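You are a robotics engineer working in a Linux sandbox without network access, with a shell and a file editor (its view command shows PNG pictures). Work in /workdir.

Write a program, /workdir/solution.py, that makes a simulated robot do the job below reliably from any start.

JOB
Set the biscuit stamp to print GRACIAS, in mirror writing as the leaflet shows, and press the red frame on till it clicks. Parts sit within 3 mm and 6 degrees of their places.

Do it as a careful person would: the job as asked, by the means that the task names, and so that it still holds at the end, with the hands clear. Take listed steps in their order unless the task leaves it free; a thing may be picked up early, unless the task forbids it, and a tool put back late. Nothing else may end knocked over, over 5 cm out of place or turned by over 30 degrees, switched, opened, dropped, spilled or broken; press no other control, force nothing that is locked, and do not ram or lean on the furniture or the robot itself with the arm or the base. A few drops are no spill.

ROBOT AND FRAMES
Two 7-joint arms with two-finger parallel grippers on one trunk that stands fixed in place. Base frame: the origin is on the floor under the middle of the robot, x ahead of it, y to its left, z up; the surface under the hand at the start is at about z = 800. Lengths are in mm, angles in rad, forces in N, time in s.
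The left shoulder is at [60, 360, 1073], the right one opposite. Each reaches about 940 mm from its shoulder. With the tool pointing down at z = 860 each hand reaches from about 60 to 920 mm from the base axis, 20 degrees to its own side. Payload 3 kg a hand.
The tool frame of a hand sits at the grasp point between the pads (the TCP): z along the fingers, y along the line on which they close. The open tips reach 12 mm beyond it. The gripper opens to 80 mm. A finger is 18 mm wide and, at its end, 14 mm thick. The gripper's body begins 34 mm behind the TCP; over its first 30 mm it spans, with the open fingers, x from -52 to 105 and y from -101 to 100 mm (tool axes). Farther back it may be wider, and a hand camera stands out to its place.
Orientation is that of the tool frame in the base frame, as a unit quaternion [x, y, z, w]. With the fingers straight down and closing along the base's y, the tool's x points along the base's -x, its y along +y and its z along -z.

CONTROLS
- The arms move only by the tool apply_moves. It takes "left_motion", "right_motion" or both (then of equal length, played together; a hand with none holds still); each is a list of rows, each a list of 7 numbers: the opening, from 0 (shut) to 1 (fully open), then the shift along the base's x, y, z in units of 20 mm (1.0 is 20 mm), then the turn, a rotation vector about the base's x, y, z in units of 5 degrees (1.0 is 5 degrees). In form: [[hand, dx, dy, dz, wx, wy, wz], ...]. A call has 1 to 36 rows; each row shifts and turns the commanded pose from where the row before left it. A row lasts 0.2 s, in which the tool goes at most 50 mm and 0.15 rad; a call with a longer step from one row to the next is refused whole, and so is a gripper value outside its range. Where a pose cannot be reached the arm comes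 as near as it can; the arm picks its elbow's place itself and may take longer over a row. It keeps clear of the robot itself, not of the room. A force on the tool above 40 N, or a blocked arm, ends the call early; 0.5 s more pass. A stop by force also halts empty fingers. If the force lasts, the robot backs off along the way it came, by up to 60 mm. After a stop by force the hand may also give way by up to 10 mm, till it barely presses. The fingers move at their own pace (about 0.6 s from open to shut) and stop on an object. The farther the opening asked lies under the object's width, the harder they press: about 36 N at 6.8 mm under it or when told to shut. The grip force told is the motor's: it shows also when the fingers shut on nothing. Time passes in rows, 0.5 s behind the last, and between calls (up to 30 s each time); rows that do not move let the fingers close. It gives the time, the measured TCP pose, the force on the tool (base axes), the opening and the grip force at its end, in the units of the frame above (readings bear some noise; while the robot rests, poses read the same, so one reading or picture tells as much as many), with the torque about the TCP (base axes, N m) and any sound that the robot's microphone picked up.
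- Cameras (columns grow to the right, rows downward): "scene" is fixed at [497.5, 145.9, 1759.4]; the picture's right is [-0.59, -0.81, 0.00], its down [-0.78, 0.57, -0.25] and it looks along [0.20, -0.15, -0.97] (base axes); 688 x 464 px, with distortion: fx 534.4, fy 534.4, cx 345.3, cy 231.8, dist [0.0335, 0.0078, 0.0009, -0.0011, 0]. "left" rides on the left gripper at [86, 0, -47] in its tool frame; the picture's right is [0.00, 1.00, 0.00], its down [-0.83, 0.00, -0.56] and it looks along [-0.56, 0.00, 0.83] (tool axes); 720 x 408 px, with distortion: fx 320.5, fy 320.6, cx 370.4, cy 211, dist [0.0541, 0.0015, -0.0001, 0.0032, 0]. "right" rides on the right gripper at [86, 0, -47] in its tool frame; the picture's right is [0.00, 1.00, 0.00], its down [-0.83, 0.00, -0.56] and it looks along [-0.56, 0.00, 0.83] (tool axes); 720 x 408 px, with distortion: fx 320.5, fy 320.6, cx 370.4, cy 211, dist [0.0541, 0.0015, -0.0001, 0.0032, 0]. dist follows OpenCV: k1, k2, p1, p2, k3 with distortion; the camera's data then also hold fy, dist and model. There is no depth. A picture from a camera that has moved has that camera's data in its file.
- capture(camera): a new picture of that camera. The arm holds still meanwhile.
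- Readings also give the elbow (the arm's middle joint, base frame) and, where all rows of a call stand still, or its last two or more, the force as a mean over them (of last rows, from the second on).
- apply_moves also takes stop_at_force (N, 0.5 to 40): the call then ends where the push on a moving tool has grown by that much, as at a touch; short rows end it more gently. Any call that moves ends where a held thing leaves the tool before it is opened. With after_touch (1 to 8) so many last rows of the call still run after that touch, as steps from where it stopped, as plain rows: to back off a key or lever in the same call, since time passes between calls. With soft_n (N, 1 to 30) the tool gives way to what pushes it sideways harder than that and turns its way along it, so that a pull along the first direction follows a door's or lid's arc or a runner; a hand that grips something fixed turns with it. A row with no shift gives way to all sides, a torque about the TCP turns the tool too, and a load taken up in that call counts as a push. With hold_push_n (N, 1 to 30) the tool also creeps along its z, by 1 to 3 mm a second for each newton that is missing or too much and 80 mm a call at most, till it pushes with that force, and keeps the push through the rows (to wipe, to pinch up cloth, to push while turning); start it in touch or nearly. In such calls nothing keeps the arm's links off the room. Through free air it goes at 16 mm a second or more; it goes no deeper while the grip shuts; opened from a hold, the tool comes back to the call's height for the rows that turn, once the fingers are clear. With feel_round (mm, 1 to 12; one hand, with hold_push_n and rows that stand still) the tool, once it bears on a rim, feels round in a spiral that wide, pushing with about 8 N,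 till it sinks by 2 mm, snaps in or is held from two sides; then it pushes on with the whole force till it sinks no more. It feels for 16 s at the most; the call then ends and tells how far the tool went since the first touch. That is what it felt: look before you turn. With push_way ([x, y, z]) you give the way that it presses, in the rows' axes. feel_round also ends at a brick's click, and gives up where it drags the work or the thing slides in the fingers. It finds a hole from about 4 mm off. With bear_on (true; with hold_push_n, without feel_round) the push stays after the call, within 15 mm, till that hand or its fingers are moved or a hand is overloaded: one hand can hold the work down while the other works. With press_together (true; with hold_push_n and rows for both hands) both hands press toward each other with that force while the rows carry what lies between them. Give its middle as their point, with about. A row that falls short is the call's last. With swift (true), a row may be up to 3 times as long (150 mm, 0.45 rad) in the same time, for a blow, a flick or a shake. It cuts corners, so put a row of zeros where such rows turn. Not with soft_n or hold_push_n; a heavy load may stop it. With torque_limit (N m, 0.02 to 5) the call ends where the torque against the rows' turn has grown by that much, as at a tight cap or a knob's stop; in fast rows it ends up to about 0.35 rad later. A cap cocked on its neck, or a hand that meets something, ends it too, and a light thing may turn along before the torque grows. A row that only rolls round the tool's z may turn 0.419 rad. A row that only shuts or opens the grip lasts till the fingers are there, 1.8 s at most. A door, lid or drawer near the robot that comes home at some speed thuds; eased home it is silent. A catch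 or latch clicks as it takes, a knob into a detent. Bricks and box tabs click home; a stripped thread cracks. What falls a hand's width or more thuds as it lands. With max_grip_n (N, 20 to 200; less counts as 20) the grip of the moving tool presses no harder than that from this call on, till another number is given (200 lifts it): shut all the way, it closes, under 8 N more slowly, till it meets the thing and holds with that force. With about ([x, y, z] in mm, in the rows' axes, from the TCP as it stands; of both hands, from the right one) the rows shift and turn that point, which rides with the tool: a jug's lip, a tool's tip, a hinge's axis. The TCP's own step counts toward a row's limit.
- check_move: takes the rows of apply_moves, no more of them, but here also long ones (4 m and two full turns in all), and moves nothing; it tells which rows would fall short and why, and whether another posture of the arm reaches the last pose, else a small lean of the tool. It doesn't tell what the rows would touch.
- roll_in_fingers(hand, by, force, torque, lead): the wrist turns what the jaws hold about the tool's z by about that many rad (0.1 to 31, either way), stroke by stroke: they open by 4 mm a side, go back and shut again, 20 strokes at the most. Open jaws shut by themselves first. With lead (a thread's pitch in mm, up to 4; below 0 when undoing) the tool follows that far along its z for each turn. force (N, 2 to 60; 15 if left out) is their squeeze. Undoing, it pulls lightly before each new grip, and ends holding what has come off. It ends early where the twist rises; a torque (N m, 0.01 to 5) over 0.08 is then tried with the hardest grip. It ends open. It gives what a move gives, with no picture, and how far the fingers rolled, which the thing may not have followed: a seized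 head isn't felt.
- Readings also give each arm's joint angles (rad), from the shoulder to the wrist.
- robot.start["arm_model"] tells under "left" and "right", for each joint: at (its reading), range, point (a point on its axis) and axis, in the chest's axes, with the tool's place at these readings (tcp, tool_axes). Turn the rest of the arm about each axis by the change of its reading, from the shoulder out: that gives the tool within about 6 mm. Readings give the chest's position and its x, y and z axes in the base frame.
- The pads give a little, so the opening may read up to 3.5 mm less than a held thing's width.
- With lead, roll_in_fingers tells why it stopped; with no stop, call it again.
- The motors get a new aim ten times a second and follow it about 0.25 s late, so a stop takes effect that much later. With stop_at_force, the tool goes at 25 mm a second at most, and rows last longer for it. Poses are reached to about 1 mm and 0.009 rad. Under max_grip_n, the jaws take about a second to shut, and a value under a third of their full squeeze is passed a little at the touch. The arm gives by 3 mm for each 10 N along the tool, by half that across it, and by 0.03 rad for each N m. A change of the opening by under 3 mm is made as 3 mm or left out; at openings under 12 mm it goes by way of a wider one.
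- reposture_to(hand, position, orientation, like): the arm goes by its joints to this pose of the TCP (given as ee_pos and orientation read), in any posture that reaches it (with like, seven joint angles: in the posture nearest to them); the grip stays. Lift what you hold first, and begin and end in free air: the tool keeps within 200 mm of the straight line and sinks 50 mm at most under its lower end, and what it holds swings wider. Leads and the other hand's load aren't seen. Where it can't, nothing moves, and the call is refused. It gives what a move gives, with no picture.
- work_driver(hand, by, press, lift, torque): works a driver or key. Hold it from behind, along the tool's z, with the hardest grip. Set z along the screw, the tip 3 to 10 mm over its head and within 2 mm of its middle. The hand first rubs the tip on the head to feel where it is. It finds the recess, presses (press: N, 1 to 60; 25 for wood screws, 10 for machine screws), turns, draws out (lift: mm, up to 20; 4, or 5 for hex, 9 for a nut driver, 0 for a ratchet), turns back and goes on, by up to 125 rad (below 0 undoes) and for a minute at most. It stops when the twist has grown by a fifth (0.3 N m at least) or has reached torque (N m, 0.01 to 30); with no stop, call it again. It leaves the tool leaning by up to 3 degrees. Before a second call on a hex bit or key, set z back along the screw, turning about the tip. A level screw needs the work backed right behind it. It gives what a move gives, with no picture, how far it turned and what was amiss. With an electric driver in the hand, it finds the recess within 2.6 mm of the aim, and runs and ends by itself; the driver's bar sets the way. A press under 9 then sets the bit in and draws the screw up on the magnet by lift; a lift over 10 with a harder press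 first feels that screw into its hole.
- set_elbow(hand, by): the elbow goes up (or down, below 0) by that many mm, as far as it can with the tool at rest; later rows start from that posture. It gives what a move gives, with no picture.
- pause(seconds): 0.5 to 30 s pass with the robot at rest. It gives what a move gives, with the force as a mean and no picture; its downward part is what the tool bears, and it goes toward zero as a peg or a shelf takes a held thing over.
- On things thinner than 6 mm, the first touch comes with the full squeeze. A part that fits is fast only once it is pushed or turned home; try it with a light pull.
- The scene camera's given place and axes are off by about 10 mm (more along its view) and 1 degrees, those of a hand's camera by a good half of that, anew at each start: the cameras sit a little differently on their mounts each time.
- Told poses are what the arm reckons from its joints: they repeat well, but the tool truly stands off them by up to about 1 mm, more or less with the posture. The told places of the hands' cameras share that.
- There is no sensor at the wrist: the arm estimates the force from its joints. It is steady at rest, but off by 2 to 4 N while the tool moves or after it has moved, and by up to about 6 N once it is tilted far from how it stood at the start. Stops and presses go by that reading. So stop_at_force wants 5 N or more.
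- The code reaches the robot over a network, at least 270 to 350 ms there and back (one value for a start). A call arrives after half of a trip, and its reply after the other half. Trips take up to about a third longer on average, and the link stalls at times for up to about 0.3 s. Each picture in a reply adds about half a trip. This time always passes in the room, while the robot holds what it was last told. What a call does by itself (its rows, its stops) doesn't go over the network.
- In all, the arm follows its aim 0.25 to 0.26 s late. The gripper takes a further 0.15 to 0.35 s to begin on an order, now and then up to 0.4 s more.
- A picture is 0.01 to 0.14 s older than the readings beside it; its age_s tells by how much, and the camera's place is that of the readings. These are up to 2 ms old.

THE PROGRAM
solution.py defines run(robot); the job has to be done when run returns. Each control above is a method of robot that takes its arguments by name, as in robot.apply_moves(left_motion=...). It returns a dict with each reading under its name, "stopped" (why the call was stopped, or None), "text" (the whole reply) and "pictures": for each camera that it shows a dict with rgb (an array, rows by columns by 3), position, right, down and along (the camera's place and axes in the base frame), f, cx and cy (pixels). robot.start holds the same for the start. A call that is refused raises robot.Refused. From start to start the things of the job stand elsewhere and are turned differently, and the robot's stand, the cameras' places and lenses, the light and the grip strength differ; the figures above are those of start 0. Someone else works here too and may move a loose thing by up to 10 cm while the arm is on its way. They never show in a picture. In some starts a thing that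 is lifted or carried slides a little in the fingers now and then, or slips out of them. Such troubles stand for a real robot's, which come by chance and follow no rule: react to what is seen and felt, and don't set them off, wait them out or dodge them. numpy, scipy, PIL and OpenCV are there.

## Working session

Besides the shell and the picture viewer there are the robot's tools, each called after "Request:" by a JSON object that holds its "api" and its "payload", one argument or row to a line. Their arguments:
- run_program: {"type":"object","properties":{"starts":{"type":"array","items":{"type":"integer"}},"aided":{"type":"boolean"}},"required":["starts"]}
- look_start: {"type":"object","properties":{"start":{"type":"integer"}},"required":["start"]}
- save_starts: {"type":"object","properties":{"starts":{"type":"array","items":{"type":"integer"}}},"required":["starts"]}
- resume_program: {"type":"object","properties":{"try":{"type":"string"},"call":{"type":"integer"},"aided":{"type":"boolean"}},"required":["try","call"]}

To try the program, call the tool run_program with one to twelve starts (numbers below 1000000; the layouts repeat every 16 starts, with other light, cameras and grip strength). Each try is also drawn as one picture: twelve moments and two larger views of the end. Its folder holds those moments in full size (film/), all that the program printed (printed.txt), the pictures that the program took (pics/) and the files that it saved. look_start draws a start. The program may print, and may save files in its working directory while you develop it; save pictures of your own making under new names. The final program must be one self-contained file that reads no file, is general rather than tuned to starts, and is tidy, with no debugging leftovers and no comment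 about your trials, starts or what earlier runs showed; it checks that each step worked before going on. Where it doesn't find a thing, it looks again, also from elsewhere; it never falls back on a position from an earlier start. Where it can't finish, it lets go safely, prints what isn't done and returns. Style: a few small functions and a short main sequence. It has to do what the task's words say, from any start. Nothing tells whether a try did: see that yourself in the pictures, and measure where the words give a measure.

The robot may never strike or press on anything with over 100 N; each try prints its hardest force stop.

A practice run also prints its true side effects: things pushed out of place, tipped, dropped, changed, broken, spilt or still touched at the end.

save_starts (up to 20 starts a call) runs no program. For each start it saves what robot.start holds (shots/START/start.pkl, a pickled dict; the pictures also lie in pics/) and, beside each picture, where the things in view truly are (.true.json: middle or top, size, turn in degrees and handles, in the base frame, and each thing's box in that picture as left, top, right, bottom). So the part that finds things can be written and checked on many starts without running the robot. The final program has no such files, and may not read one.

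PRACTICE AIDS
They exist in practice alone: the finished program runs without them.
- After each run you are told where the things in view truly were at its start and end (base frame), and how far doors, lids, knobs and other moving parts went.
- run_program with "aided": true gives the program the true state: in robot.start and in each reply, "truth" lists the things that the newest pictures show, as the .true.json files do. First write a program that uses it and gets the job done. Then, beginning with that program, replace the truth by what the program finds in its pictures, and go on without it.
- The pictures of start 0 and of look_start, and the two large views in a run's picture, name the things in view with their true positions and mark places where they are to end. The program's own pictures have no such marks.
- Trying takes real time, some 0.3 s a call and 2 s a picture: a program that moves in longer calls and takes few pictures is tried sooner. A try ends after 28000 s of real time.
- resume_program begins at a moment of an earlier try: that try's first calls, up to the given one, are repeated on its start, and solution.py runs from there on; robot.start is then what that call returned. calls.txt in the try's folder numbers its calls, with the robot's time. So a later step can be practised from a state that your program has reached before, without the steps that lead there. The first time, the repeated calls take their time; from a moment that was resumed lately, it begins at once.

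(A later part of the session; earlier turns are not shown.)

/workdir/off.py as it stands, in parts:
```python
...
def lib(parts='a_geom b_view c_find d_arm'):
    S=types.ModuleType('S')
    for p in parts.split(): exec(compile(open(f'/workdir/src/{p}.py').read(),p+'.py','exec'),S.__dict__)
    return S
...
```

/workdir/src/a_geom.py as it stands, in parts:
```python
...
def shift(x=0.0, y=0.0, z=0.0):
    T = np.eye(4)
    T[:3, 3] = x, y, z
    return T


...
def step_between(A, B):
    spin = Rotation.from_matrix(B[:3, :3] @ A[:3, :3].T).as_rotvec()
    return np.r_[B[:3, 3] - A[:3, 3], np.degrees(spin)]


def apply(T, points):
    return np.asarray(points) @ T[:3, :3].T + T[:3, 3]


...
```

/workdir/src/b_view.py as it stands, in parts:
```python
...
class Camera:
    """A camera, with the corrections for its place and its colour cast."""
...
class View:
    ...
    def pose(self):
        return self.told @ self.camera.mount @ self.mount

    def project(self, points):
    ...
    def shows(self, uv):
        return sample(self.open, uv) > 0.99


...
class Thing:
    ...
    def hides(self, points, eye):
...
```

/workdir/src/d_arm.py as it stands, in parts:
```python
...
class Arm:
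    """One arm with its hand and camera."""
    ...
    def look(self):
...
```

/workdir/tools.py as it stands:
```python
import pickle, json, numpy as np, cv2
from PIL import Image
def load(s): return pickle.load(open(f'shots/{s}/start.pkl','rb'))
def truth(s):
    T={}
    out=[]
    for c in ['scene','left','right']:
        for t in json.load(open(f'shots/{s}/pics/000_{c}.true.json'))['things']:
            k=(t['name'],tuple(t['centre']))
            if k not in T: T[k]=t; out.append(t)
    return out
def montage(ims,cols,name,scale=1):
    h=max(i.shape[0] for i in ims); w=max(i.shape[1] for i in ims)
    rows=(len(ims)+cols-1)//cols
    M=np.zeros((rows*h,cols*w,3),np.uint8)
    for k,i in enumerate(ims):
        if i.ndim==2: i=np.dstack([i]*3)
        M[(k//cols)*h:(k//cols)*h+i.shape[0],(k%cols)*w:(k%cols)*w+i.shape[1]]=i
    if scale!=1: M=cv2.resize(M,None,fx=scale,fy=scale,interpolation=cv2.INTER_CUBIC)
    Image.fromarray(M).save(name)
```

```bash
cd /workdir && cat >> off.py <<'E'
_D={}
def logged(S,run,k):
    """view k of a logged run, with the things as they were known just before it"""
    if run not in _D: _D[run]=pickle.load(open(f'runs/{run}/log.pkl','rb'))
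    D=_D[run]; l=D['log'][k]; pic=dict(l['pic']); pic['rgb']=cv2.imdecode(pic['rgb'],1); st=l['st']
    class R:
        start=D['start']
        def capture(s,camera): return dict(pictures={camera:pic})
    shapes={len(x.points):x for x in (S.TILE,S.BLOCK,S.FRAME)}; shapes.update({342:S.BLOCK})
    things=[S.Thing(shapes.get(n,S.TILE),p,le) for n,p,le in st['things']]
    arm=None
    if l['cam']=='scene': c=S.Camera(R(),'scene'); c.mount,c.cast=st['cams']['scene']; v=c.look()
    else:
        arm=S.Arm(R(),l['cam']); arm.camera.mount,arm.camera.cast=st['cams'][l['cam']]; arm.width,arm.hold,i=st['arms'][l['cam']]
        if i is not None: arm.load=things[i]
        v=arm.look()
    v.raw=pic['rgb']; v.truth=l['truth']; v.reply=l['r']
    return v,arm,things,([S.Thing(S.BOARD,st['fixed'][0]),S.Thing(S.LEAFLET,st['fixed'][1])] if st['fixed'] else [])
def zoom(S,v,things,box,sc=4,dots=True):
    x0,y0,x1,y1=box; im=cv2.resize(v.raw[y0:y1,x0:x1],None,fx=sc,fy=sc,interpolation=cv2.INTER_CUBIC)
    for t,col in zip(things,[(255,0,255),(0,255,255),(255,255,0)]*9):
        P=S.apply(t.pose,t.shape.points); u=v.project(P); ok=v.shows(u)
        for o in things: ok&=~o.hides(P,v.pose[:3,3])
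        for p in u[ok]: cv2.circle(im,tuple(np.round((p-(x0,y0)+.5)*sc-.5).astype(int)),1,col,-1)
    return im
E
cat > t4.py <<'E'
from off import *
S=lib('a_geom b_view c_find d_arm e_plan'); ims=[]
for run,ks in (('013_start0',(18,22)),('013_start1',(21,29))):
    for k in ks:
        v,arm,things,fx=logged(S,run,k)
        ims.append(zoom(S,v,[arm.load,things[0]],(290,230,450,408),4 if 0 else 3))
        print(k,S.step_between(np.eye(4),S.inv(things[0].pose)@arm.load.pose),arm.hold[:3,3])
montage(ims,2,'v/a.png')
E
rm -f v/a.png; python3 t4.py
```

```text
18 [68.14  1.09  0.88 -0.29 -0.35 -0.09] [-0.68 -0.33 27.99]
22 [67.92  1.44  0.7  -0.34 -0.23  0.19] [-0.62 -0.3  27.9 ]
21 [44.41 -2.07  0.14  0.19  0.17  0.17] [-3.29  0.69 26.37]
29 [44.26 -2.33  0.16  0.02  0.22 -0.13] [-3.39  0.69 26.48]
```

View /workdir/v/a.png

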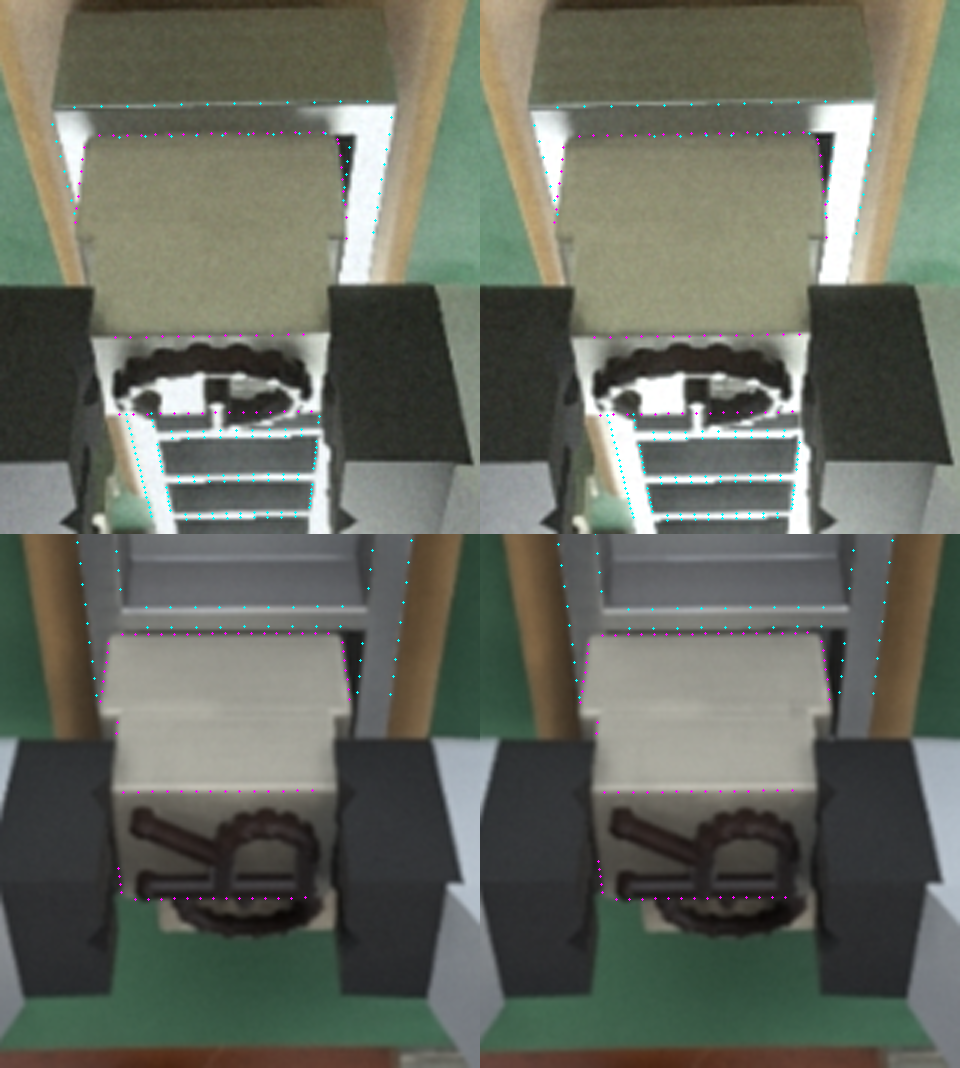

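```bash
cd /workdir && cat > t4.py <<'E'
from off import *
from scipy.spatial.transform import Rotation as Rot
S=lib('a_geom b_view c_find d_arm e_plan'); ims=[]
for run,ks in (('013_start0',(14,16,18,20,22)),('013_start1',(13,21,23,25,27,29))):
    for k in ks:
        v,arm,things,fx=logged(S,run,k); r=v.reply
        P=S.shift(*r[arm.name+'_ee_pos']); P[:3,:3]=Rot.from_quat(r[arm.name+'_orientation']).as_matrix()
        B=S.inv(things[0].pose)
        print(k,'at reply',(B@P@arm.hold)[:3,3],'at picture',(B@arm.load.pose)[:3,3],'force',B[:3,:3]@r[arm.name+'_force'],r[arm.name+'_width'])
print(r['text'])
E
python3 t4.py; sed -n 1,12p runs/013_start1/notes.txt | cut -c1-110;  grep -A12 "plan R" runs/013_start1/notes.txt | head -16 | cut -c1-110
```

```text
14 at reply [66.13  1.09  1.17] at picture [67.96  2.44  0.93] force [-1.68  1.03  0.5 ] 20.9
16 at reply [66.26  1.14  1.16] at picture [68.32  2.67  0.84] force [-1.68  1.23  2.4 ] 20.9
18 at reply [66.44 -0.01  1.28] at picture [68.14  1.09  0.88] force [-2.29  0.54  0.39] 20.9
20 at reply [65.57 -0.47  0.47] at picture [67.2   0.53  0.43] force [-2.57  1.44 -1.51] 20.9
22 at reply [66.04 -0.02  0.97] at picture [67.92  1.44  0.7 ] force [-2.59  0.34 -0.11] 20.9
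13 at reply [66.67 -0.39  6.5 ] at picture [66.82  0.06  6.6 ] force [-1.3 -0.4  1.9] 20.9
21 at reply [44.45 -0.37  0.02] at picture [44.41 -2.07  0.14] force [-1.91 -0.99  1.3 ] 21.2
23 at reply [44.29 -0.3   0.52] at picture [44.07 -2.12  0.57] force [-1.2  0.   0.6] 21.2
25 at reply [44.33 -0.42 -0.13] at picture [43.75 -2.31  0.06] force [0.  0.6 1.6] 21.2
27 at reply [44.63 -0.55  0.5 ] at picture [44.24 -2.4   0.67] force [-1.71 -1.39  1.3 ] 21.2
29 at reply [44.64 -0.52 -0.05] at picture [44.26 -2.33  0.16] force [-2.7  -0.29  0.69] 21.2
clock: 194.5
left_ee_pos: [619.7, 480.3, 1129.9]
left_orientation: [0.706, 0.708, -0.003, -0.001]
left_force: [-0.9, -2.2, 0.4]
left_moment: [0.45, -0.29, -0.17]
left_width: 33.9
left_grip_force: 0.2
left_joint angles: [-0.051, 0.044, -0.164, 1.862, 0.009, 1.243, -1.785]
left_elbow: [154.1, 378.2, 1384.9]
right_ee_pos: [532.2, 110.5, 877.2]
right_orientation: [0.708, -0.706, -0.017, -0.006]
right_force: [0.3, -2.7, 0.7]
right_moment: [0.38, -0.12, 0.25]
right_width: 21.2
right_grip_force: 32.8
right_joint angles: [0.56, 0.599, 0.243, 1.756, -0.143, 0.794, -0.712]
right_elbow: [255.9, -212.9, 1289.0]
right joints allow a turn about the tool's z of: [3.316, -3.316]
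chest position: [0.0, -0.0, 1073.1]
chest axes: [[1.0, 0.0, 0.0], [0.0, 1.0, 0.0], [0.0, 0.0, 1.0]]
stopped in row 6 (right hand): the force on the tool changed by as much as was asked; the commanded pose now lies on the row's line, as far along as the tool got
27/10 71s survey 0.91 0.77 0.86 UCEARGAPSI ()
27/10 71s plan G left (22 34 0.00 True) 10.39 10.03 True
30/11 102s track G 0.78 [-0.6 -0.2 -0.2 -0.1 0.0 -0.6]
32/11 107s at True [0.1 0.6 0.0 0.1 0.2 -0.1]
33/11 108s width 20.90 22
36/12 116s track G 0.72 [0.1 0.3 -0.2 -0.7 -0.8 0.3]
36/12 116s track 342 0.91 [-0.6 -0.2 0.2 -0.0 -0.0 0.0]
37/12 117s near [0.4 0.6 -0.5 0.1 0.1 0.0]
38/13 117s track G 0.72 [-0.0 -0.1 0.1 -0.1 -0.0 -0.0]
38/13 117s track 342 0.87 [-0.2 0.2 0.2 0.0 -0.0 -0.0]
39/13 119s near [0.7 0.0 0.1 -0.0 0.1 0.0]
40/13 120s near [0.6 0.0 -0.2 -0.0 0.1 0.0]
51/17 134s plan R right (22 34 0.00 True) 1.12 0.01 True
56/18 148s track R 0.73 [0.6 0.8 -0.1 -0.1 0.1 0.6]
58/18 153s at True [0.4 -0.2 0.1 -0.4 0.2 0.0]
59/18 154s width 21.30 22
62/19 160s track R 0.76 [-0.9 3.3 -0.3 -1.7 -0.4 0.0]
62/19 160s track 342 0.86 [1.5 2.6 -0.5 -0.0 -0.0 -0.1]
63/19 162s near [-0.2 0.1 0.2 -0.2 0.2 -0.1]
64/20 162s track R 0.76 [0.1 -0.3 0.0 -0.5 -0.3 -0.3]
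64/20 162s track 342 0.83 [-0.0 0.2 0.3 -0.0 -0.0 0.0]
65/20 164s near [0.2 -0.4 0.7 -0.0 0.2 0.1]
66/20 165s near [0.2 0.1 0.5 -0.0 0.2 0.1]
67/20 167s   ! apply_moves stopped in row 5 (right hand): the force on the tool changed by as muc ()
67/20 167s MATE 0 False [0.5 0.5 9.7 -0.0 0.2 0.1]
--
125/42 275s plan R right (22 34 0.00 True) 39.30 0.17 True
128/43 292s track R 0.74 [0.1 0.8 -0.7 0.5 -0.4 -0.1]
```

```bash
cd /workdir && ls && cat mk.sh && wc -l src/* && cat src/a_geom.py src/b_view.py
```

```text
dbg.py
devlib.py
fake.py
letters.pkl
m1.pkl
m1.py
m2.py
meas.py
mk.sh
off.py
pics
runs
shots
solution.py
src
start0
t1.py
t2.py
t3.py
t4.py
t5.py
t6.py
things
things.pkl
tools.py
v
cd /workdir; cat src/a_geom.py src/b_view.py src/c_find.py src/d_arm.py src/e_plan.py src/f_job.py src/z_dev.py > solution.py; python3 -m pyflakes solution.py 2>/dev/null; python3 -c "import solution"
   82 src/a_geom.py
  219 src/b_view.py
  226 src/c_find.py
   17 src/c_find0.py
   75 src/core0.py
  230 src/d_arm.py
  132 src/e_plan.py
  259 src/f_job.py
   21 src/x_elbow.py
   54 src/x_survey.py
   41 src/z_dev.py
 1356 total
"""Set the biscuit stamp to GRACIAS and press its frame on.

Lengths are in mm, angles in degrees, and poses are 4 x 4 matrices in the base frame.
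"""
from collections import namedtuple
from itertools import product

import cv2
import numpy as np
from numpy.linalg import inv, norm
from scipy.spatial.transform import Rotation

WORD = "GRACIAS"
TABLE = 800.0


class Trouble(Exception):
    """A step did not go as planned."""


# ---------------------------------------------------------------- geometry

def shift(x=0.0, y=0.0, z=0.0):
    T = np.eye(4)
    T[:3, 3] = x, y, z
    return T


def turn(x=0.0, y=0.0, z=0.0):
    T = np.eye(4)
    T[:3, :3] = cv2.Rodrigues(np.radians([x, y, z]))[0]
    return T


def placed(T, point):
    """The orientation of T at another point."""
    return shift(*(point - T[:3, 3])) @ T


def nudged(T, step):
    """T shifted by step[:3] and turned about its origin by step[3:], in base axes."""
    return placed(turn(*step[3:]) @ T, T[:3, 3] + step[:3])


def step_between(A, B):
    spin = Rotation.from_matrix(B[:3, :3] @ A[:3, :3].T).as_rotvec()
    return np.r_[B[:3, 3] - A[:3, 3], np.degrees(spin)]


def apply(T, points):
    return np.asarray(points) @ T[:3, :3].T + T[:3, 3]


def dot(a, b):
    return (a * b).sum(-1, keepdims=True)


def unit(a):
    return a / norm(a, axis=-1, keepdims=True)


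def lean_of(T):
    """The angle between the z axis of T and straight up."""
    return np.degrees(np.arccos(np.clip(T[2, 2], -1, 1)))


def box(x, y, z0, z1):
    return (-x, -y, z0), (x, y, z1)


def corners(boxes):
    return np.array([c for low, high in boxes for c in product(*zip(low, high))], float)


def lattice(low, high, gap):
    """Points on the faces of a box."""
    axes = [np.linspace(a, b, int(np.ceil((b - a) / gap)) + 1) for a, b in zip(low, high)]
    points = np.array(list(product(*axes)))
    return points[((points == low) | (points == high)).any(1)]


DOWN = turn(y=180)


# ---------------------------------------------------------------- pictures

def sample(image, uv):
    maps = uv.reshape(-1, uv.shape[-2], 2).astype(np.float32)
    values = cv2.remap(image, maps, None, cv2.INTER_LINEAR, borderMode=cv2.BORDER_REPLICATE)
    return values.reshape(uv.shape[:-1] + image.shape[2:])


def told_pose(picture):
    u, _, vt = np.linalg.svd(np.array([picture[k] for k in ("right", "down", "along")]).T)
    T = shift(*picture["position"])
    T[:3, :3] = u @ vt
    return T


class Camera:
    """A camera, with the corrections for its place and its colour cast."""

    FIRMNESS = (0.3, 0.3, 0.3, 2, 2, 2)

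    def __init__(self, robot, name):
        self.robot, self.name, self.mount, self.cast = robot, name, np.eye(4), 0.0

    def look(self):
        return View(self, self.robot.capture(camera=self.name)["pictures"][self.name])


class View:
    """One picture with its geometry."""

    FIRMNESS = (2, 2, 2, 12, 12, 12)

    def __init__(self, camera, picture):
        self.camera, self.told, self.mount = camera, told_pose(picture), np.eye(4)
        self.focal = np.array([picture["f"], picture["fy"]])
        self.centre = np.array([picture["cx"], picture["cy"]])
        self.dist = picture["dist"]
        self.image = cv2.GaussianBlur(picture["rgb"].astype(np.float32), (0, 0), 0.6)
        log = np.log(self.image + 8)
        self.blue = log[..., 2] - log[..., 1]
        self.warmth = log[..., 0] - log[..., 1] + 0.6 * self.blue
        self.open = np.pad(np.ones(np.subtract(self.blue.shape, 8), np.float32), 4)
        self.maps = {}

    def map(self, colour):
        if (colour, self.camera.cast) not in self.maps:
            self.maps[colour, self.camera.cast] = colour(self).astype(np.float32)
        return self.maps[colour, self.camera.cast]

    @property
    def pose(self):
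        return self.told @ self.camera.mount @ self.mount

    def project(self, points):
        local = apply(inv(self.pose), points)
        x, y = (local[..., i] / np.maximum(local[..., 2], 1) for i in (0, 1))
        k1, k2, p1, p2, k3 = self.dist
        r2 = np.minimum(x * x + y * y, 4)
        gain = 1 + r2 * (k1 + r2 * (k2 + r2 * k3))
        return self.centre + self.focal * np.stack([x * gain + 2 * p1 * x * y + p2 * (r2 + 2 * x * x),
                                                    y * gain + 2 * p2 * x * y + p1 * (r2 + 2 * y * y)], -1)

    def cover(self, points):
        """Mark the outline of these points as not to be looked at."""
        outline = cv2.convexHull(self.project(points).clip(-3000, 3000).astype(np.int32))
        cv2.fillConvexPoly(self.open, outline, 0)

    def shows(self, uv):
        return sample(self.open, uv) > 0.99


def ramp(values, low, high):
    return np.clip((values - low) / (high - low), 0, 1)


def green(view):
    return ramp(view.warmth - view.camera.cast, -0.2, -0.4)


def scarlet(view):
    return ramp(view.warmth - view.camera.cast, 0.4, 0.7)


def foreign(view):
    """Neither board nor table; nan where the frame is in the way."""
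    colour = (1 - green(view)) * ramp(view.warmth - view.camera.cast, 0.2, 0.1)
    return np.where(scarlet(view) > 0.3, np.nan, colour)


def pale(view):
    return foreign(view) * ramp(view.blue, -0.45, -0.3)


def dark(view):
    return -view.image.mean(2)


def grid(xs, ys, z):
    return np.stack(np.broadcast_arrays(xs[:, None], ys[None], z), -1).astype(float)


# ---------------------------------------------------------------- fitting shapes to edges

def ring(x, y, z, middle=0.0):
    points = [(middle + i * x, j * y, z) for i, j in ((-1, -1), (1, -1), (1, 1), (-1, 1))]
    return [(points[i - 1], points[i]) for i in range(4)]


def posts(x, y, z0, z1):
    return [((i, j, z0), (i, j, z1)) for i in (-x, x) for j in (-y, y)]


class Shape:
    """The boxes that make up a part, and points along the edges that show in the given tone."""

    def __init__(self, boxes, edges, gap, tone=lambda view: view.image):
        self.boxes, self.corners, self.tone = np.array(boxes, float), corners(boxes), tone
        points, ways = [], []
        for a, b in np.array(edges, float):
            count = max(2, round(norm(b - a) / gap))
            points += list(np.linspace(a, b, count + 2)[1:-1])
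            ways += [(b - a) / norm(b - a)] * count
        self.points, self.ways = np.array(points), np.array(ways)


class Thing:
    def __init__(self, shape, pose, letter=None):
        self.shape, self.pose, self.letter = shape, pose, letter

    @property
    def place(self):
        return self.pose[:3, 3]

    def hides(self, points, eye):
        T = inv(self.pose)
        points = apply(T, points)[:, None]
        ray = apply(T, eye) - points + 1e-9
        a, b = (self.shape.boxes[:, 0] + 0.15 - points) / ray, (self.shape.boxes[:, 1] - 0.15 - points) / ray
        enter, leave = np.minimum(a, b).max(2), np.maximum(a, b).min(2)
        return ((leave > np.maximum(enter, 0)) & (enter < 1)).any(1)


BOARD = Shape([box(220, 140, -11.5, -0.5)], ring(220, 140, -0.5) + ring(220, 140, -11), 10, lambda v: 150 * v.warmth)
LEAFLET = Shape([box(210, 163, -1, 0)], ring(210, 163, 0), 10, lambda v: 150 * v.warmth)
TILE = Shape([box(9, 13, 0, 11), box(9, 11, 10, 20.7)],
             ring(9, 13, 0) + ring(9, 13, 11)[1::2] + ring(9, 11, 20.7)
             + posts(9, 13, 0, 11) + posts(9, 11, 11, 20.7), 1.5)
BLOCK = Shape([box(95, 28, -39, -12), box(81, 17.5, -13, -0.1)],
              ring(81, 17.5, 0) + [e for i in range(-3, 4) for e in ring(9.5, 13.5, 0, 22 * i)], 3)
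TRAY = Shape(BLOCK.boxes, ring(81, 17.5, 0), 3, lambda v: 150 * v.blue)
FRAME = Shape([((-85.5, -22, 0), (85.5, -12.2, 19.5)), ((-85.5, 12.2, 0), (85.5, 22, 19.5)),
               ((-85.5, -22, 0), (-77, 22, 19.5)), ((77, -22, 0), (85.5, 22, 19.5))],
              ring(85.5, 22, 0) + ring(85.5, 22, 19.5) + ring(77, 12.2, 19.5) + posts(85.5, 22, 0, 19.5), 3)


def edge_offsets(image, uv, normal, reach):
    """How far along each normal the nearest clear edge lies, and whether there is one."""
    steps = np.arange(-reach - 1, reach + 1.01, 0.5)
    line, side = uv[:, None] + normal[:, None] * steps[:, None], normal[:, None, ::-1] * (-1.2, 1.2)
    profile = sum(sample(image, line + k * side) for k in (-1, 0, 1)).reshape(len(uv), len(steps), -1) / 3
    slope, steps = norm(profile[:, 2:] - profile[:, :-2], axis=2), steps[2:-2]
    a, b, c = slope[:, :-2], slope[:, 1:-1], slope[:, 2:]
    merit = np.where((b >= a) & (b >= c) & (b > 4), np.minimum(b, 25) * np.exp(-(steps / reach) ** 2), 0)
    best = np.arange(len(uv)), merit.argmax(1)
    a, b, c = a[best], b[best], c[best]
    return steps[best[1]] + 0.25 * (a - c) / np.minimum(a - 2 * b + c, -1e-6), merit[best] > 0


def edge_terms(thing, view, reach, others):
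    """Offsets of a thing's edges in a picture, and how they change as the thing moves."""
    points = apply(thing.pose, thing.shape.points)
    uv = view.project(points)
    seen = view.shows(uv)
    for other in [thing] + [o for o in others if o is not thing]:
        seen[seen] = ~other.hides(points[seen], view.pose[:3, 3])
    if not seen.any():
        return np.zeros((0, 3)), np.zeros((0, 3)), np.zeros(0), 0
    points, uv = points[seen], uv[seen]
    slopes = (view.project(points[:, None] + 0.1 * np.eye(3)) - uv[:, None]) / 0.1
    along = np.einsum("ni,nij->nj", thing.shape.ways[seen] @ thing.pose[:3, :3].T, slopes)
    normal = along[:, ::-1] * (1, -1) / norm(along, axis=1)[:, None]
    offset, found = edge_offsets(thing.shape.tone(view), uv, normal, reach)
    return points[found], np.einsum("nij,nj->ni", slopes, normal)[found], offset[found], len(points)


def fit(things, views, reaches, others=(), cameras=(), firmness=(0.1, 0.1, 0.1, 0.05, 0.05, 0.05)):
    """Move things, and the mounts of these cameras or views, till the edges lie on those in the pictures.

    Returns the share of the edge points that then agree.
    """
    first = [t.pose for t in things]
    prior = np.r_[np.tile(firmness, len(things)), np.ravel([c.FIRMNESS for c in cameras])] ** 2
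    for reach in reaches:
        rows, offsets, total = [], [], 0
        for (i, thing), view in product(enumerate(things), views):
            points, slope, offset, count = edge_terms(thing, view, reach, others)
            row = np.zeros((len(points), len(things) + len(cameras), 6))
            row[:, i] = np.c_[slope, np.radians(np.cross(points - thing.place, slope))]
            for j, camera in enumerate(cameras, len(things)):
                if camera in (view, view.camera):
                    axes, eye = view.pose[:3, :3], view.pose[:3, 3]
                    row[:, j] = -np.c_[slope @ axes, np.radians(np.cross(points - eye, slope)) @ axes]
            rows.append(row.reshape(len(points), len(prior)))
            offsets.append(offset)
            total += count
        J, offset = np.concatenate(rows), np.concatenate(offsets)
        gone = np.concatenate([step_between(T, t.pose) for T, t in zip(first, things)]
                              + [step_between(np.eye(4), c.mount) for c in cameras])
        step = np.zeros(len(prior))
        for _ in range(6):
            weight = 1 / (1 + ((offset - J @ step) / max(0.4, reach / 3)) ** 2)
            step = np.linalg.solve(J.T @ (J * weight[:, None]) + np.diag(prior), J.T @ (weight * offset) - prior * gone)
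        for thing, part in zip(things, step.reshape(-1, 6)):
            thing.pose = nudged(thing.pose, part)
        for camera, part in zip(cameras, step.reshape(-1, 6)[len(things):]):
            camera.mount = camera.mount @ nudged(np.eye(4), part)
    return (abs(offset - J @ step) < 0.8).sum() / (total + 20)
```

```bash
cd /workdir && cat src/d_arm.py src/z_dev.py off.py
```

```text
# ---------------------------------------------------------------- room to move

class Relief:
    """The height of whatever stands on the table, as a map with 1 mm cells."""

    CORNER, SIZE = np.array([-100.0, -900.0]), (1400, 1800)

    def __init__(self, heights=None):
        self.heights = np.full(self.SIZE, TABLE, np.float32) if heights is None else heights.copy()

    def add(self, points):
        """Fill the outline of these points up to the highest of them."""
        outline = cv2.convexHull(np.round(points[:, 1::-1] - self.CORNER[::-1]).astype(np.int32))
        patch = cv2.fillConvexPoly(np.zeros(self.SIZE, np.uint8), outline, 1) > 0
        self.heights[patch] = np.maximum(self.heights[patch], points[:, 2].max())

    def among(self, things):
        """A copy with these things on it, widened by a narrow and by a wide margin."""
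        relief = Relief(self.heights)
        for thing in things:
            for part in thing.shape.boxes:
                relief.add(apply(thing.pose, corners([part])))
        relief.narrow, relief.wide = (cv2.dilate(relief.heights, disc(r)) for r in (2, 8))
        return relief

    def under(self, points, heights):
        """How high the map is under each point."""
        i, j = (np.round(points[..., k] - self.CORNER[k]).astype(int).clip(0, self.SIZE[k] - 1) for k in (0, 1))
        return heights[i, j]

    def room(self, poses, points, heights):
        """For each pose, the least height of its points over the map."""
        points = points @ poses[:, :3, :3].transpose(0, 2, 1) + poses[:, None, :3, 3]
        return (points[..., 2] - self.under(points, heights)).min(-1)


def disc(radius):
    return cv2.getStructuringElement(cv2.MORPH_ELLIPSE, (2 * radius + 1, 2 * radius + 1))


def finger_points(opening):
    """Points on both fingers in the tool frame; the fingers thicken toward the hand."""
    points = lattice((-9, 0, -34), (9, 1, 12), 6)
    points[:, 1] = opening / 2 + points[:, 1] * np.interp(points[:, 2], (-34, -6, 12), (28, 16, 14))
    return np.r_[points, points * (1, -1, 1)]


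HAND = np.concatenate([lattice(*box(21, 102, -46, -34), 14), lattice(*box(32, 102, -100, -46), 28),
                       lattice((-52, -18, -80), (-30, 18, -35), 16), lattice((72, -20, -80), (110, 20, -39), 14),
                       lattice(*box(58, 58, -280, -100), 60)])
JOINT = np.array([(x, y, -55.0 if x or y else -80.0) for x, y in product((-60, 0, 60), repeat=2)])


# ---------------------------------------------------------------- arms

class Arm:
    """One arm with its hand and camera."""

    REACH, UPPER, FORE = 704.0, 326.6, 392.8
    UNITS = np.array([20.0, 20.0, 20.0, 5.0, 5.0, 5.0])

    def __init__(self, robot, name):
        self.robot, self.name, self.camera = robot, name, Camera(robot, name)
        model = robot.start["arm_model"][name]
        self.shoulder = np.add(robot.start["chest position"], model["point"][0])
        self.side = np.sign(self.shoulder[1])
        self.sense = np.sign([model["axis"][0][2], -np.dot(model["axis"][6], model["tool_axes"][2])])
        self.twists = np.sort(np.degrees(model["range"][6]) * self.sense[1]) + (16, -16)
        self.read(robot.start)
        self.eye = inv(self.pose) @ told_pose(robot.start["pictures"][name])
        self.aim, self.settled, self.opening = self.pose, 3, 80.0
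        self.load = self.hold = self.grasp = None

    def read(self, reply):
        self.pose = shift(*reply[self.name + "_ee_pos"])
        self.pose[:3, :3] = Rotation.from_quat(reply[self.name + "_orientation"]).as_matrix()
        self.width, self.joints, self.text = reply[self.name + "_width"], reply[self.name + "_joint angles"], reply["text"]

    def look(self):
        view = self.camera.look()
        self.pose = view.told @ inv(self.eye)
        for finger in np.split(finger_points(self.width), 2):
            view.cover(apply(self.pose, finger))
        if self.load:
            self.load.pose = self.pose @ self.hold
        return view

    def bearing(self, poses):
        return np.degrees(np.arctan2(poses[:, 1, 3] - self.shoulder[1], poses[:, 0, 3] - self.shoulder[0]))

    def coordinates(self, poses):
        """Place, swing from straight down, and yaw as the wrist can take it."""
        spin = Rotation.from_matrix(poses[:, :3, :3] @ DOWN[:3, :3])
        yaw = 2 * np.arctan2(*spin.as_quat()[:, 2:].T)
        swing = (spin * Rotation.from_rotvec(np.outer(-yaw, (0, 0, 1)))).as_rotvec()
        least = self.bearing(poses) + self.twists.mean() - 180
        return np.c_[poses[:, :3, 3], np.degrees(swing[:, :2]), least + (np.degrees(yaw) - least) % 360]

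    def posture(self, poses):
        """For each pose, wrist, elbow and forearm axis with the elbow on top."""
        axis = poses[:, :3, 2]
        knuckle = poses[:, :3, 3] - 207 * axis
        forearm = knuckle - self.shoulder
        for _ in range(4):
            wrist = knuckle - 88 * unit(forearm - axis * dot(forearm, axis))
            span, out = norm(wrist - self.shoulder, axis=1)[:, None], unit(wrist - self.shoulder)
            up = unit((0, 0, 1) - out * out[:, 2:])
            run = (span ** 2 + self.UPPER ** 2 - self.FORE ** 2) / (2 * span)
            rise = np.sqrt(np.maximum(self.UPPER ** 2 - run ** 2, 0))
            slope = np.arctan2(rise, span - run) + 0.21
            forearm = out * np.cos(slope) - up * np.sin(slope)
        return wrist, self.shoulder + out * run + up * rise, forearm

    def slack(self, poses):
        """For each pose, what is left to the arm's nearest limit, in mm or degrees."""
        wrist, _, forearm = self.posture(poses)
        span = norm(wrist - self.shoulder, axis=1)
        bend = np.degrees(np.arccos(dot(forearm, poses[:, :3, 2])[:, 0]))
        twist = np.degrees(np.arctan2(dot(forearm, poses[:, :3, 1]), -dot(forearm, poses[:, :3, 0])))[:, 0]
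        twist = (-twist - self.twists.mean() + 180) % 360 + self.twists.mean() - 180
        plain = self.coordinates(poses)[:, 5] - self.bearing(poses)
        return np.min([self.REACH - span, span - 260, bend - 24, 50 - abs(twist - plain),
                       twist - self.twists[0], self.twists[1] - twist, 260 + self.side * poses[:, 1, 3]], 0)

    def room(self, poses, relief, opening):
        """For each pose, how far fingers, hand and arm stay above everything, margins taken off."""
        wrist, elbow, _ = self.posture(poses)
        links = np.r_[np.linspace(wrist, elbow, 9), np.linspace(elbow, self.shoulder, 7)[1:4]][:, :, None] + JOINT
        return np.min([relief.room(poses, finger_points(opening), relief.narrow) - 1.5,
                       relief.room(poses, HAND, relief.wide) - 3,
                       (links[..., 2] - relief.under(links, relief.wide)).min((0, 2))], 0)

    @staticmethod
    def line(stops, detail=1):
        """Poses along straight lines through these coordinates, so many to a row."""
        steps = []
        for a, b in zip(stops, stops[1:]):
            rows = max(norm((b - a)[:3]) / 40, (norm((b - a)[3:5]) + abs(b - a)[5]) / 7.5, 1)
            steps += list(np.linspace(a, b, detail * int(np.ceil(rows)) + 1)[1:])
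        return np.array([shift(*q[:3]) @ turn(*q[3:5]) @ turn(z=q[5]) @ DOWN for q in steps])

    def route(self, goal, relief):
        """The shortest of a few ways to the goal that keeps the hand and its load clear."""
        ends = self.coordinates(np.array([self.pose, goal]))
        ways = [ends]
        for height, inset in product((890, 920, 960, 1020, 1110, 1160), (0, 0.12, 0.3)):
            over = [np.r_[q[:2] + inset * (self.shoulder[:2] - q[:2]), max(q[2], height), q[3:]] for q in ends]
            erect = [q * (1, 1, 1, 0, 0, 1) for q in over]
            ways += [[ends[0], *over, ends[1]], [ends[0], *erect, ends[1]]]
        for way in sorted(ways, key=lambda w: abs(np.diff(w, axis=0)).sum()):
            poses = np.r_[[self.pose], self.line(way, 4)]
            room = self.room(poses, relief, max(self.width, self.opening))
            if self.load:
                room = np.minimum(room, relief.room(poses, apply(self.hold, self.load.shape.points), relief.wide))
            gone = np.r_[0, norm(np.diff(poses[:, :3, 3], axis=0), axis=1).cumsum()]
            need = np.minimum(np.minimum(room[0] + gone / 8, room[-1] + (gone[-1] - gone) / 8) - 1, 14)
            if (room >= need).all() and self.slack(poses).min() > min(-8, self.slack(poses[:1])[0] - 1):
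                return self.line(way)
        raise Trouble("the %s hand finds no free way" % self.name)

    def follow(self, poses, **options):
        """Move through the poses, one a row, and tell whether the arm came through unhindered."""
        rows = []
        for T in [*poses, poses[-1]]:
            step = np.round(step_between(self.aim, T) / self.UNITS, 2)
            self.aim = nudged(self.aim, step * self.UNITS)
            rows.append([self.opening / 80, *step.tolist()])
        for first in range(0, len(rows), 36):
            reply = self.robot.apply_moves(**{self.name + "_motion": rows[first:first + 36]}, **options)
            self.read(reply)
            if reply["stopped"] or "out of reach" in self.text:
                self.aim, self.settled = self.pose, 0
                return False
        # Rows count from the commanded pose, which is not told: it is averaged from the readings.
        self.settled = min(self.settled + 1, 4)
        self.aim = nudged(self.aim, step_between(self.aim, self.pose) / self.settled)
        return True

    def unwind(self, relief):
        """Bring an elbow that has strayed back on top, where there is room for it."""
        stray, here = abs(self.joints[2]), self.pose[None]
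        if stray < 0.35 or self.room(here, relief, self.width)[0] < 20 + 40 * stray ** 2:
            return
        bearing = self.bearing(here)[0]
        first, last = np.radians([bearing, self.coordinates(here)[0, 5] - bearing]) * self.sense
        try:
            self.read(self.robot.reposture_to(
                hand=self.name, position=self.pose[:3, 3].tolist(), like=[first, 0.3, 0, self.joints[3], 0, 1.3, last],
                orientation=Rotation.from_matrix(self.pose[:3, :3]).as_quat().tolist()))
            self.aim, self.settled = self.pose, 0
        except self.robot.Refused:
            pass

    def go(self, goal, relief):
        """Move to the goal through free air."""
        for _ in range(2):
            self.follow(self.route(goal, relief))
            self.unwind(relief)
            if norm(step_between(self.pose, goal)) < 4:
                return
        raise Trouble("the %s hand did not get where it should" % self.name)

    def slide(self, goal, **options):
        """Move straight to the goal."""
        return self.follow(self.line(self.coordinates(np.array([self.pose, goal]))), **options)

    def lower(self, goal, step, force):
        """Move straight to the goal in short rows, and tell whether nothing was in the way."""
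        way = step_between(self.pose, goal)
        count = int(norm(way[:3]) / step) + 1
        return self.follow([nudged(self.pose, way * (k + 1) / count) for k in range(count)], stop_at_force=force)

    def grip(self, opening):
        self.opening = opening
        self.read(self.robot.apply_moves(**{self.name + "_motion": [[opening / 80, 0, 0, 0, 0, 0, 0]]}))

    def park(self, relief):
        self.go(shift(620, 480 * self.side, 1130) @ turn(z=-90 * self.side) @ DOWN, relief)

    def lookouts(self, point, distances, relief):
        """Poses within reach from which the camera looks at the point."""
        poses = []
        for distance, yaw, pitch, roll in product(distances, range(0, 360, 15), (-10, 5, 20, 34), (-15, 0, 15)):
            T = turn(z=yaw) @ DOWN @ turn(roll, pitch)
            poses.append(placed(T, point - apply(T @ self.eye, (0, 0, distance))))
        poses = np.array(poses)
        poses = poses[self.slack(poses) > 5]
        return poses[self.room(poses, relief, self.width) > 20] if len(poses) else poses


import pickle, traceback, os
LOG, NOTES, LAST = [], [], {}
def note(*a):
    def f(x):
        if isinstance(x, (tuple, list)): return '(' + ' '.join(map(f, x)) + ')'
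        if isinstance(x, np.ndarray): return '[' + ' '.join('%.1f' % v for v in x.ravel()) + ']'
        return '%.2f' % x if isinstance(x, float) else str(x)
    NOTES.append('%d/%d %.0fs ' % (LAST.get('n', 0), len(LOG) - 1, LAST.get('clock', 0)) + ' '.join(map(f, a)))
class Spy:
    def __init__(s, robot): s.robot, s.start, s.Refused = robot, robot.start, robot.Refused
    def __getattr__(s, name):
        def call(**k):
            LAST['n'] = LAST.get('n', 0) + 1
            r = getattr(s.robot, name)(**k)
            LAST['clock'] = r.get('clock', LAST.get('clock', 0))
            if name == 'capture':
                b = LAST['bench']; c = [a.camera for a in b.arms] + [b.scene]
                st = dict(things=[(len(t.shape.points), t.pose, t.letter) for t in b.things], cams={x.name: (x.mount, x.cast) for x in c},
                          arms={a.name: (a.width, a.hold if a.load else None, b.things.index(a.load) if a.load in b.things else None) for a in b.arms},
                          fixed=(b.board.pose, b.leaflet.pose) if hasattr(b, 'leaflet') else None)
                pic = dict(r['pictures'][k['camera']]); pic['rgb'] = cv2.imencode('.png', pic['rgb'])[1]
                LOG.append(dict(cam=k['camera'], pic=pic, truth=r.get('truth'), r=LAST.get('r'), st=st, n=LAST['n']))
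            else:
                LAST['r'] = {a: v for a, v in r.items() if a not in ('pictures', 'truth')}
                odd = [l for l in r['text'].split('\n') if any(w in l.lower() for w in ('reach', 'sound', 'click', 'thud', 'slip', 'left the', 'blocked'))]
                if odd or r['stopped']: note('  !', name, str(r['stopped'])[:70], [l[:90] for l in odd])
            return r
        return call
_run, _init = run, Bench.__init__
def _spy_init(self, robot): LAST['bench'] = self; _init(self, robot)
Bench.__init__ = _spy_init
def run(robot):
    try:
        _run(Spy(robot))
    except Exception:
        note(traceback.format_exc()); print(traceback.format_exc()[-600:])
    finally:
        pickle.dump(dict(log=LOG, start={k: v for k, v in robot.start.items()}), open('log.pkl', 'wb'))
        open('notes.txt', 'w').write('\n'.join(NOTES) + '\n')
# offline harness
import pickle, glob, types, numpy as np, cv2, time
from tools import montage, truth
np.set_printoptions(suppress=True,precision=2,linewidth=200)
def lib(parts='a_geom b_view c_find d_arm'):
    S=types.ModuleType('S')
    for p in parts.split(): exec(compile(open(f'/workdir/src/{p}.py').read(),p+'.py','exec'),S.__dict__)
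    return S
SURV={0:'009',3:'009',**{n:'012' for n in (1,4,5,6,7,8,10,11,12,13,14)}}
def survey(S,n):
    D=pickle.load(open(f'runs/{SURV[n]}_start{n}/log.pkl','rb'))
    class R:
        start=D['start']
        def capture(s,camera): return dict(pictures={camera:s.pic})
    r=R(); arms={k:S.Arm(r,k) for k in('left','right')}; scene=S.Camera(r,'scene'); views=[]; T={}
    for l in D['log']:
        r.pic=l['pic']
        if l['cam']=='scene': views.append(scene.look())
        else: arms[l['cam']].read(l['r']); views.append(arms[l['cam']].look())
        for t in l['truth']: T[(t['name'],tuple(np.round(np.array(t['centre'])/5)))]=t
    return views,[arms['left'].camera,arms['right'].camera,scene],list(T.values()),arms
def overlay(S,v,things,sc=3,pad=12,crop=True,col=(255,0,255)):
    im=cv2.resize(v.image,None,fx=sc,fy=sc,interpolation=cv2.INTER_CUBIC).clip(0,255).astype(np.uint8); U=[]
    for t in things:
        P=S.apply(t.pose,t.shape.points); u=v.project(P); U.append(u); u=u[~t.hides(P,v.pose[:3,3])]
        for p in u:
            if abs(p).max()<5000: cv2.circle(im,tuple(np.round((p+.5)*sc-.5).astype(int)),1 if sc>3 else 0,col,-1)
    if not crop: return im
    u=np.concatenate(U); lo=np.maximum(u.min(0)-pad,0); hi=np.maximum(u.max(0)+pad,lo+5)
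    return im[int(lo[1]*sc):int(hi[1]*sc),int(lo[0]*sc):int(hi[0]*sc)]
def restore(S,n):
    V,C,T,A=survey(S,n); m,b,lf,bl,fr,tl=pickle.load(open('things/%d.pkl'%n,'rb'))
    for c,(mt,cast) in zip(C,m): c.mount,c.cast=mt,cast
    for v,mt in zip(V,m[3:]): v.mount=mt
    return V,C,T,A,S.Thing(S.BOARD,b),S.Thing(S.LEAFLET,lf),S.Thing(S.BLOCK,bl),S.Thing(S.FRAME,fr),[S.Thing(S.TILE,p,l) for p,l in tl]
def fitw(im,w,h):
    if im.size==0: return np.zeros((h,w,3),np.uint8)
    k=min(w/im.shape[1],h/im.shape[0]); return cv2.resize(im,None,fx=k,fy=k,interpolation=cv2.INTER_AREA if k<1 else cv2.INTER_CUBIC)
_D={}
def logged(S,run,k):
    """view k of a logged run, with the things as they were known just before it"""
    if run not in _D: _D[run]=pickle.load(open(f'runs/{run}/log.pkl','rb'))
    D=_D[run]; l=D['log'][k]; pic=dict(l['pic']); pic['rgb']=cv2.imdecode(pic['rgb'],1); st=l['st']
    class R:
        start=D['start']
        def capture(s,camera): return dict(pictures={camera:pic})
    shapes={len(x.points):x for x in (S.TILE,S.BLOCK,S.FRAME)}; shapes.update({342:S.BLOCK})
    things=[S.Thing(shapes.get(n,S.TILE),p,le) for n,p,le in st['things']]
    arm=None
    if l['cam']=='scene': c=S.Camera(R(),'scene'); c.mount,c.cast=st['cams']['scene']; v=c.look()
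    else:
        arm=S.Arm(R(),l['cam']); arm.camera.mount,arm.camera.cast=st['cams'][l['cam']]; arm.width,arm.hold,i=st['arms'][l['cam']]
        if i is not None: arm.load=things[i]
        v=arm.look()
    v.raw=pic['rgb']; v.truth=l['truth']; v.reply=l['r']
    return v,arm,things,([S.Thing(S.BOARD,st['fixed'][0]),S.Thing(S.LEAFLET,st['fixed'][1])] if st['fixed'] else [])
def zoom(S,v,things,box,sc=4,dots=True):
    x0,y0,x1,y1=box; im=cv2.resize(v.raw[y0:y1,x0:x1],None,fx=sc,fy=sc,interpolation=cv2.INTER_CUBIC)
    for t,col in zip(things,[(255,0,255),(0,255,255),(255,255,0)]*9):
        P=S.apply(t.pose,t.shape.points); u=v.project(P); ok=v.shows(u)
        for o in things: ok&=~o.hides(P,v.pose[:3,3])
        for p in u[ok]: cv2.circle(im,tuple(np.round((p-(x0,y0)+.5)*sc-.5).astype(int)),1,col,-1)
    return im
```

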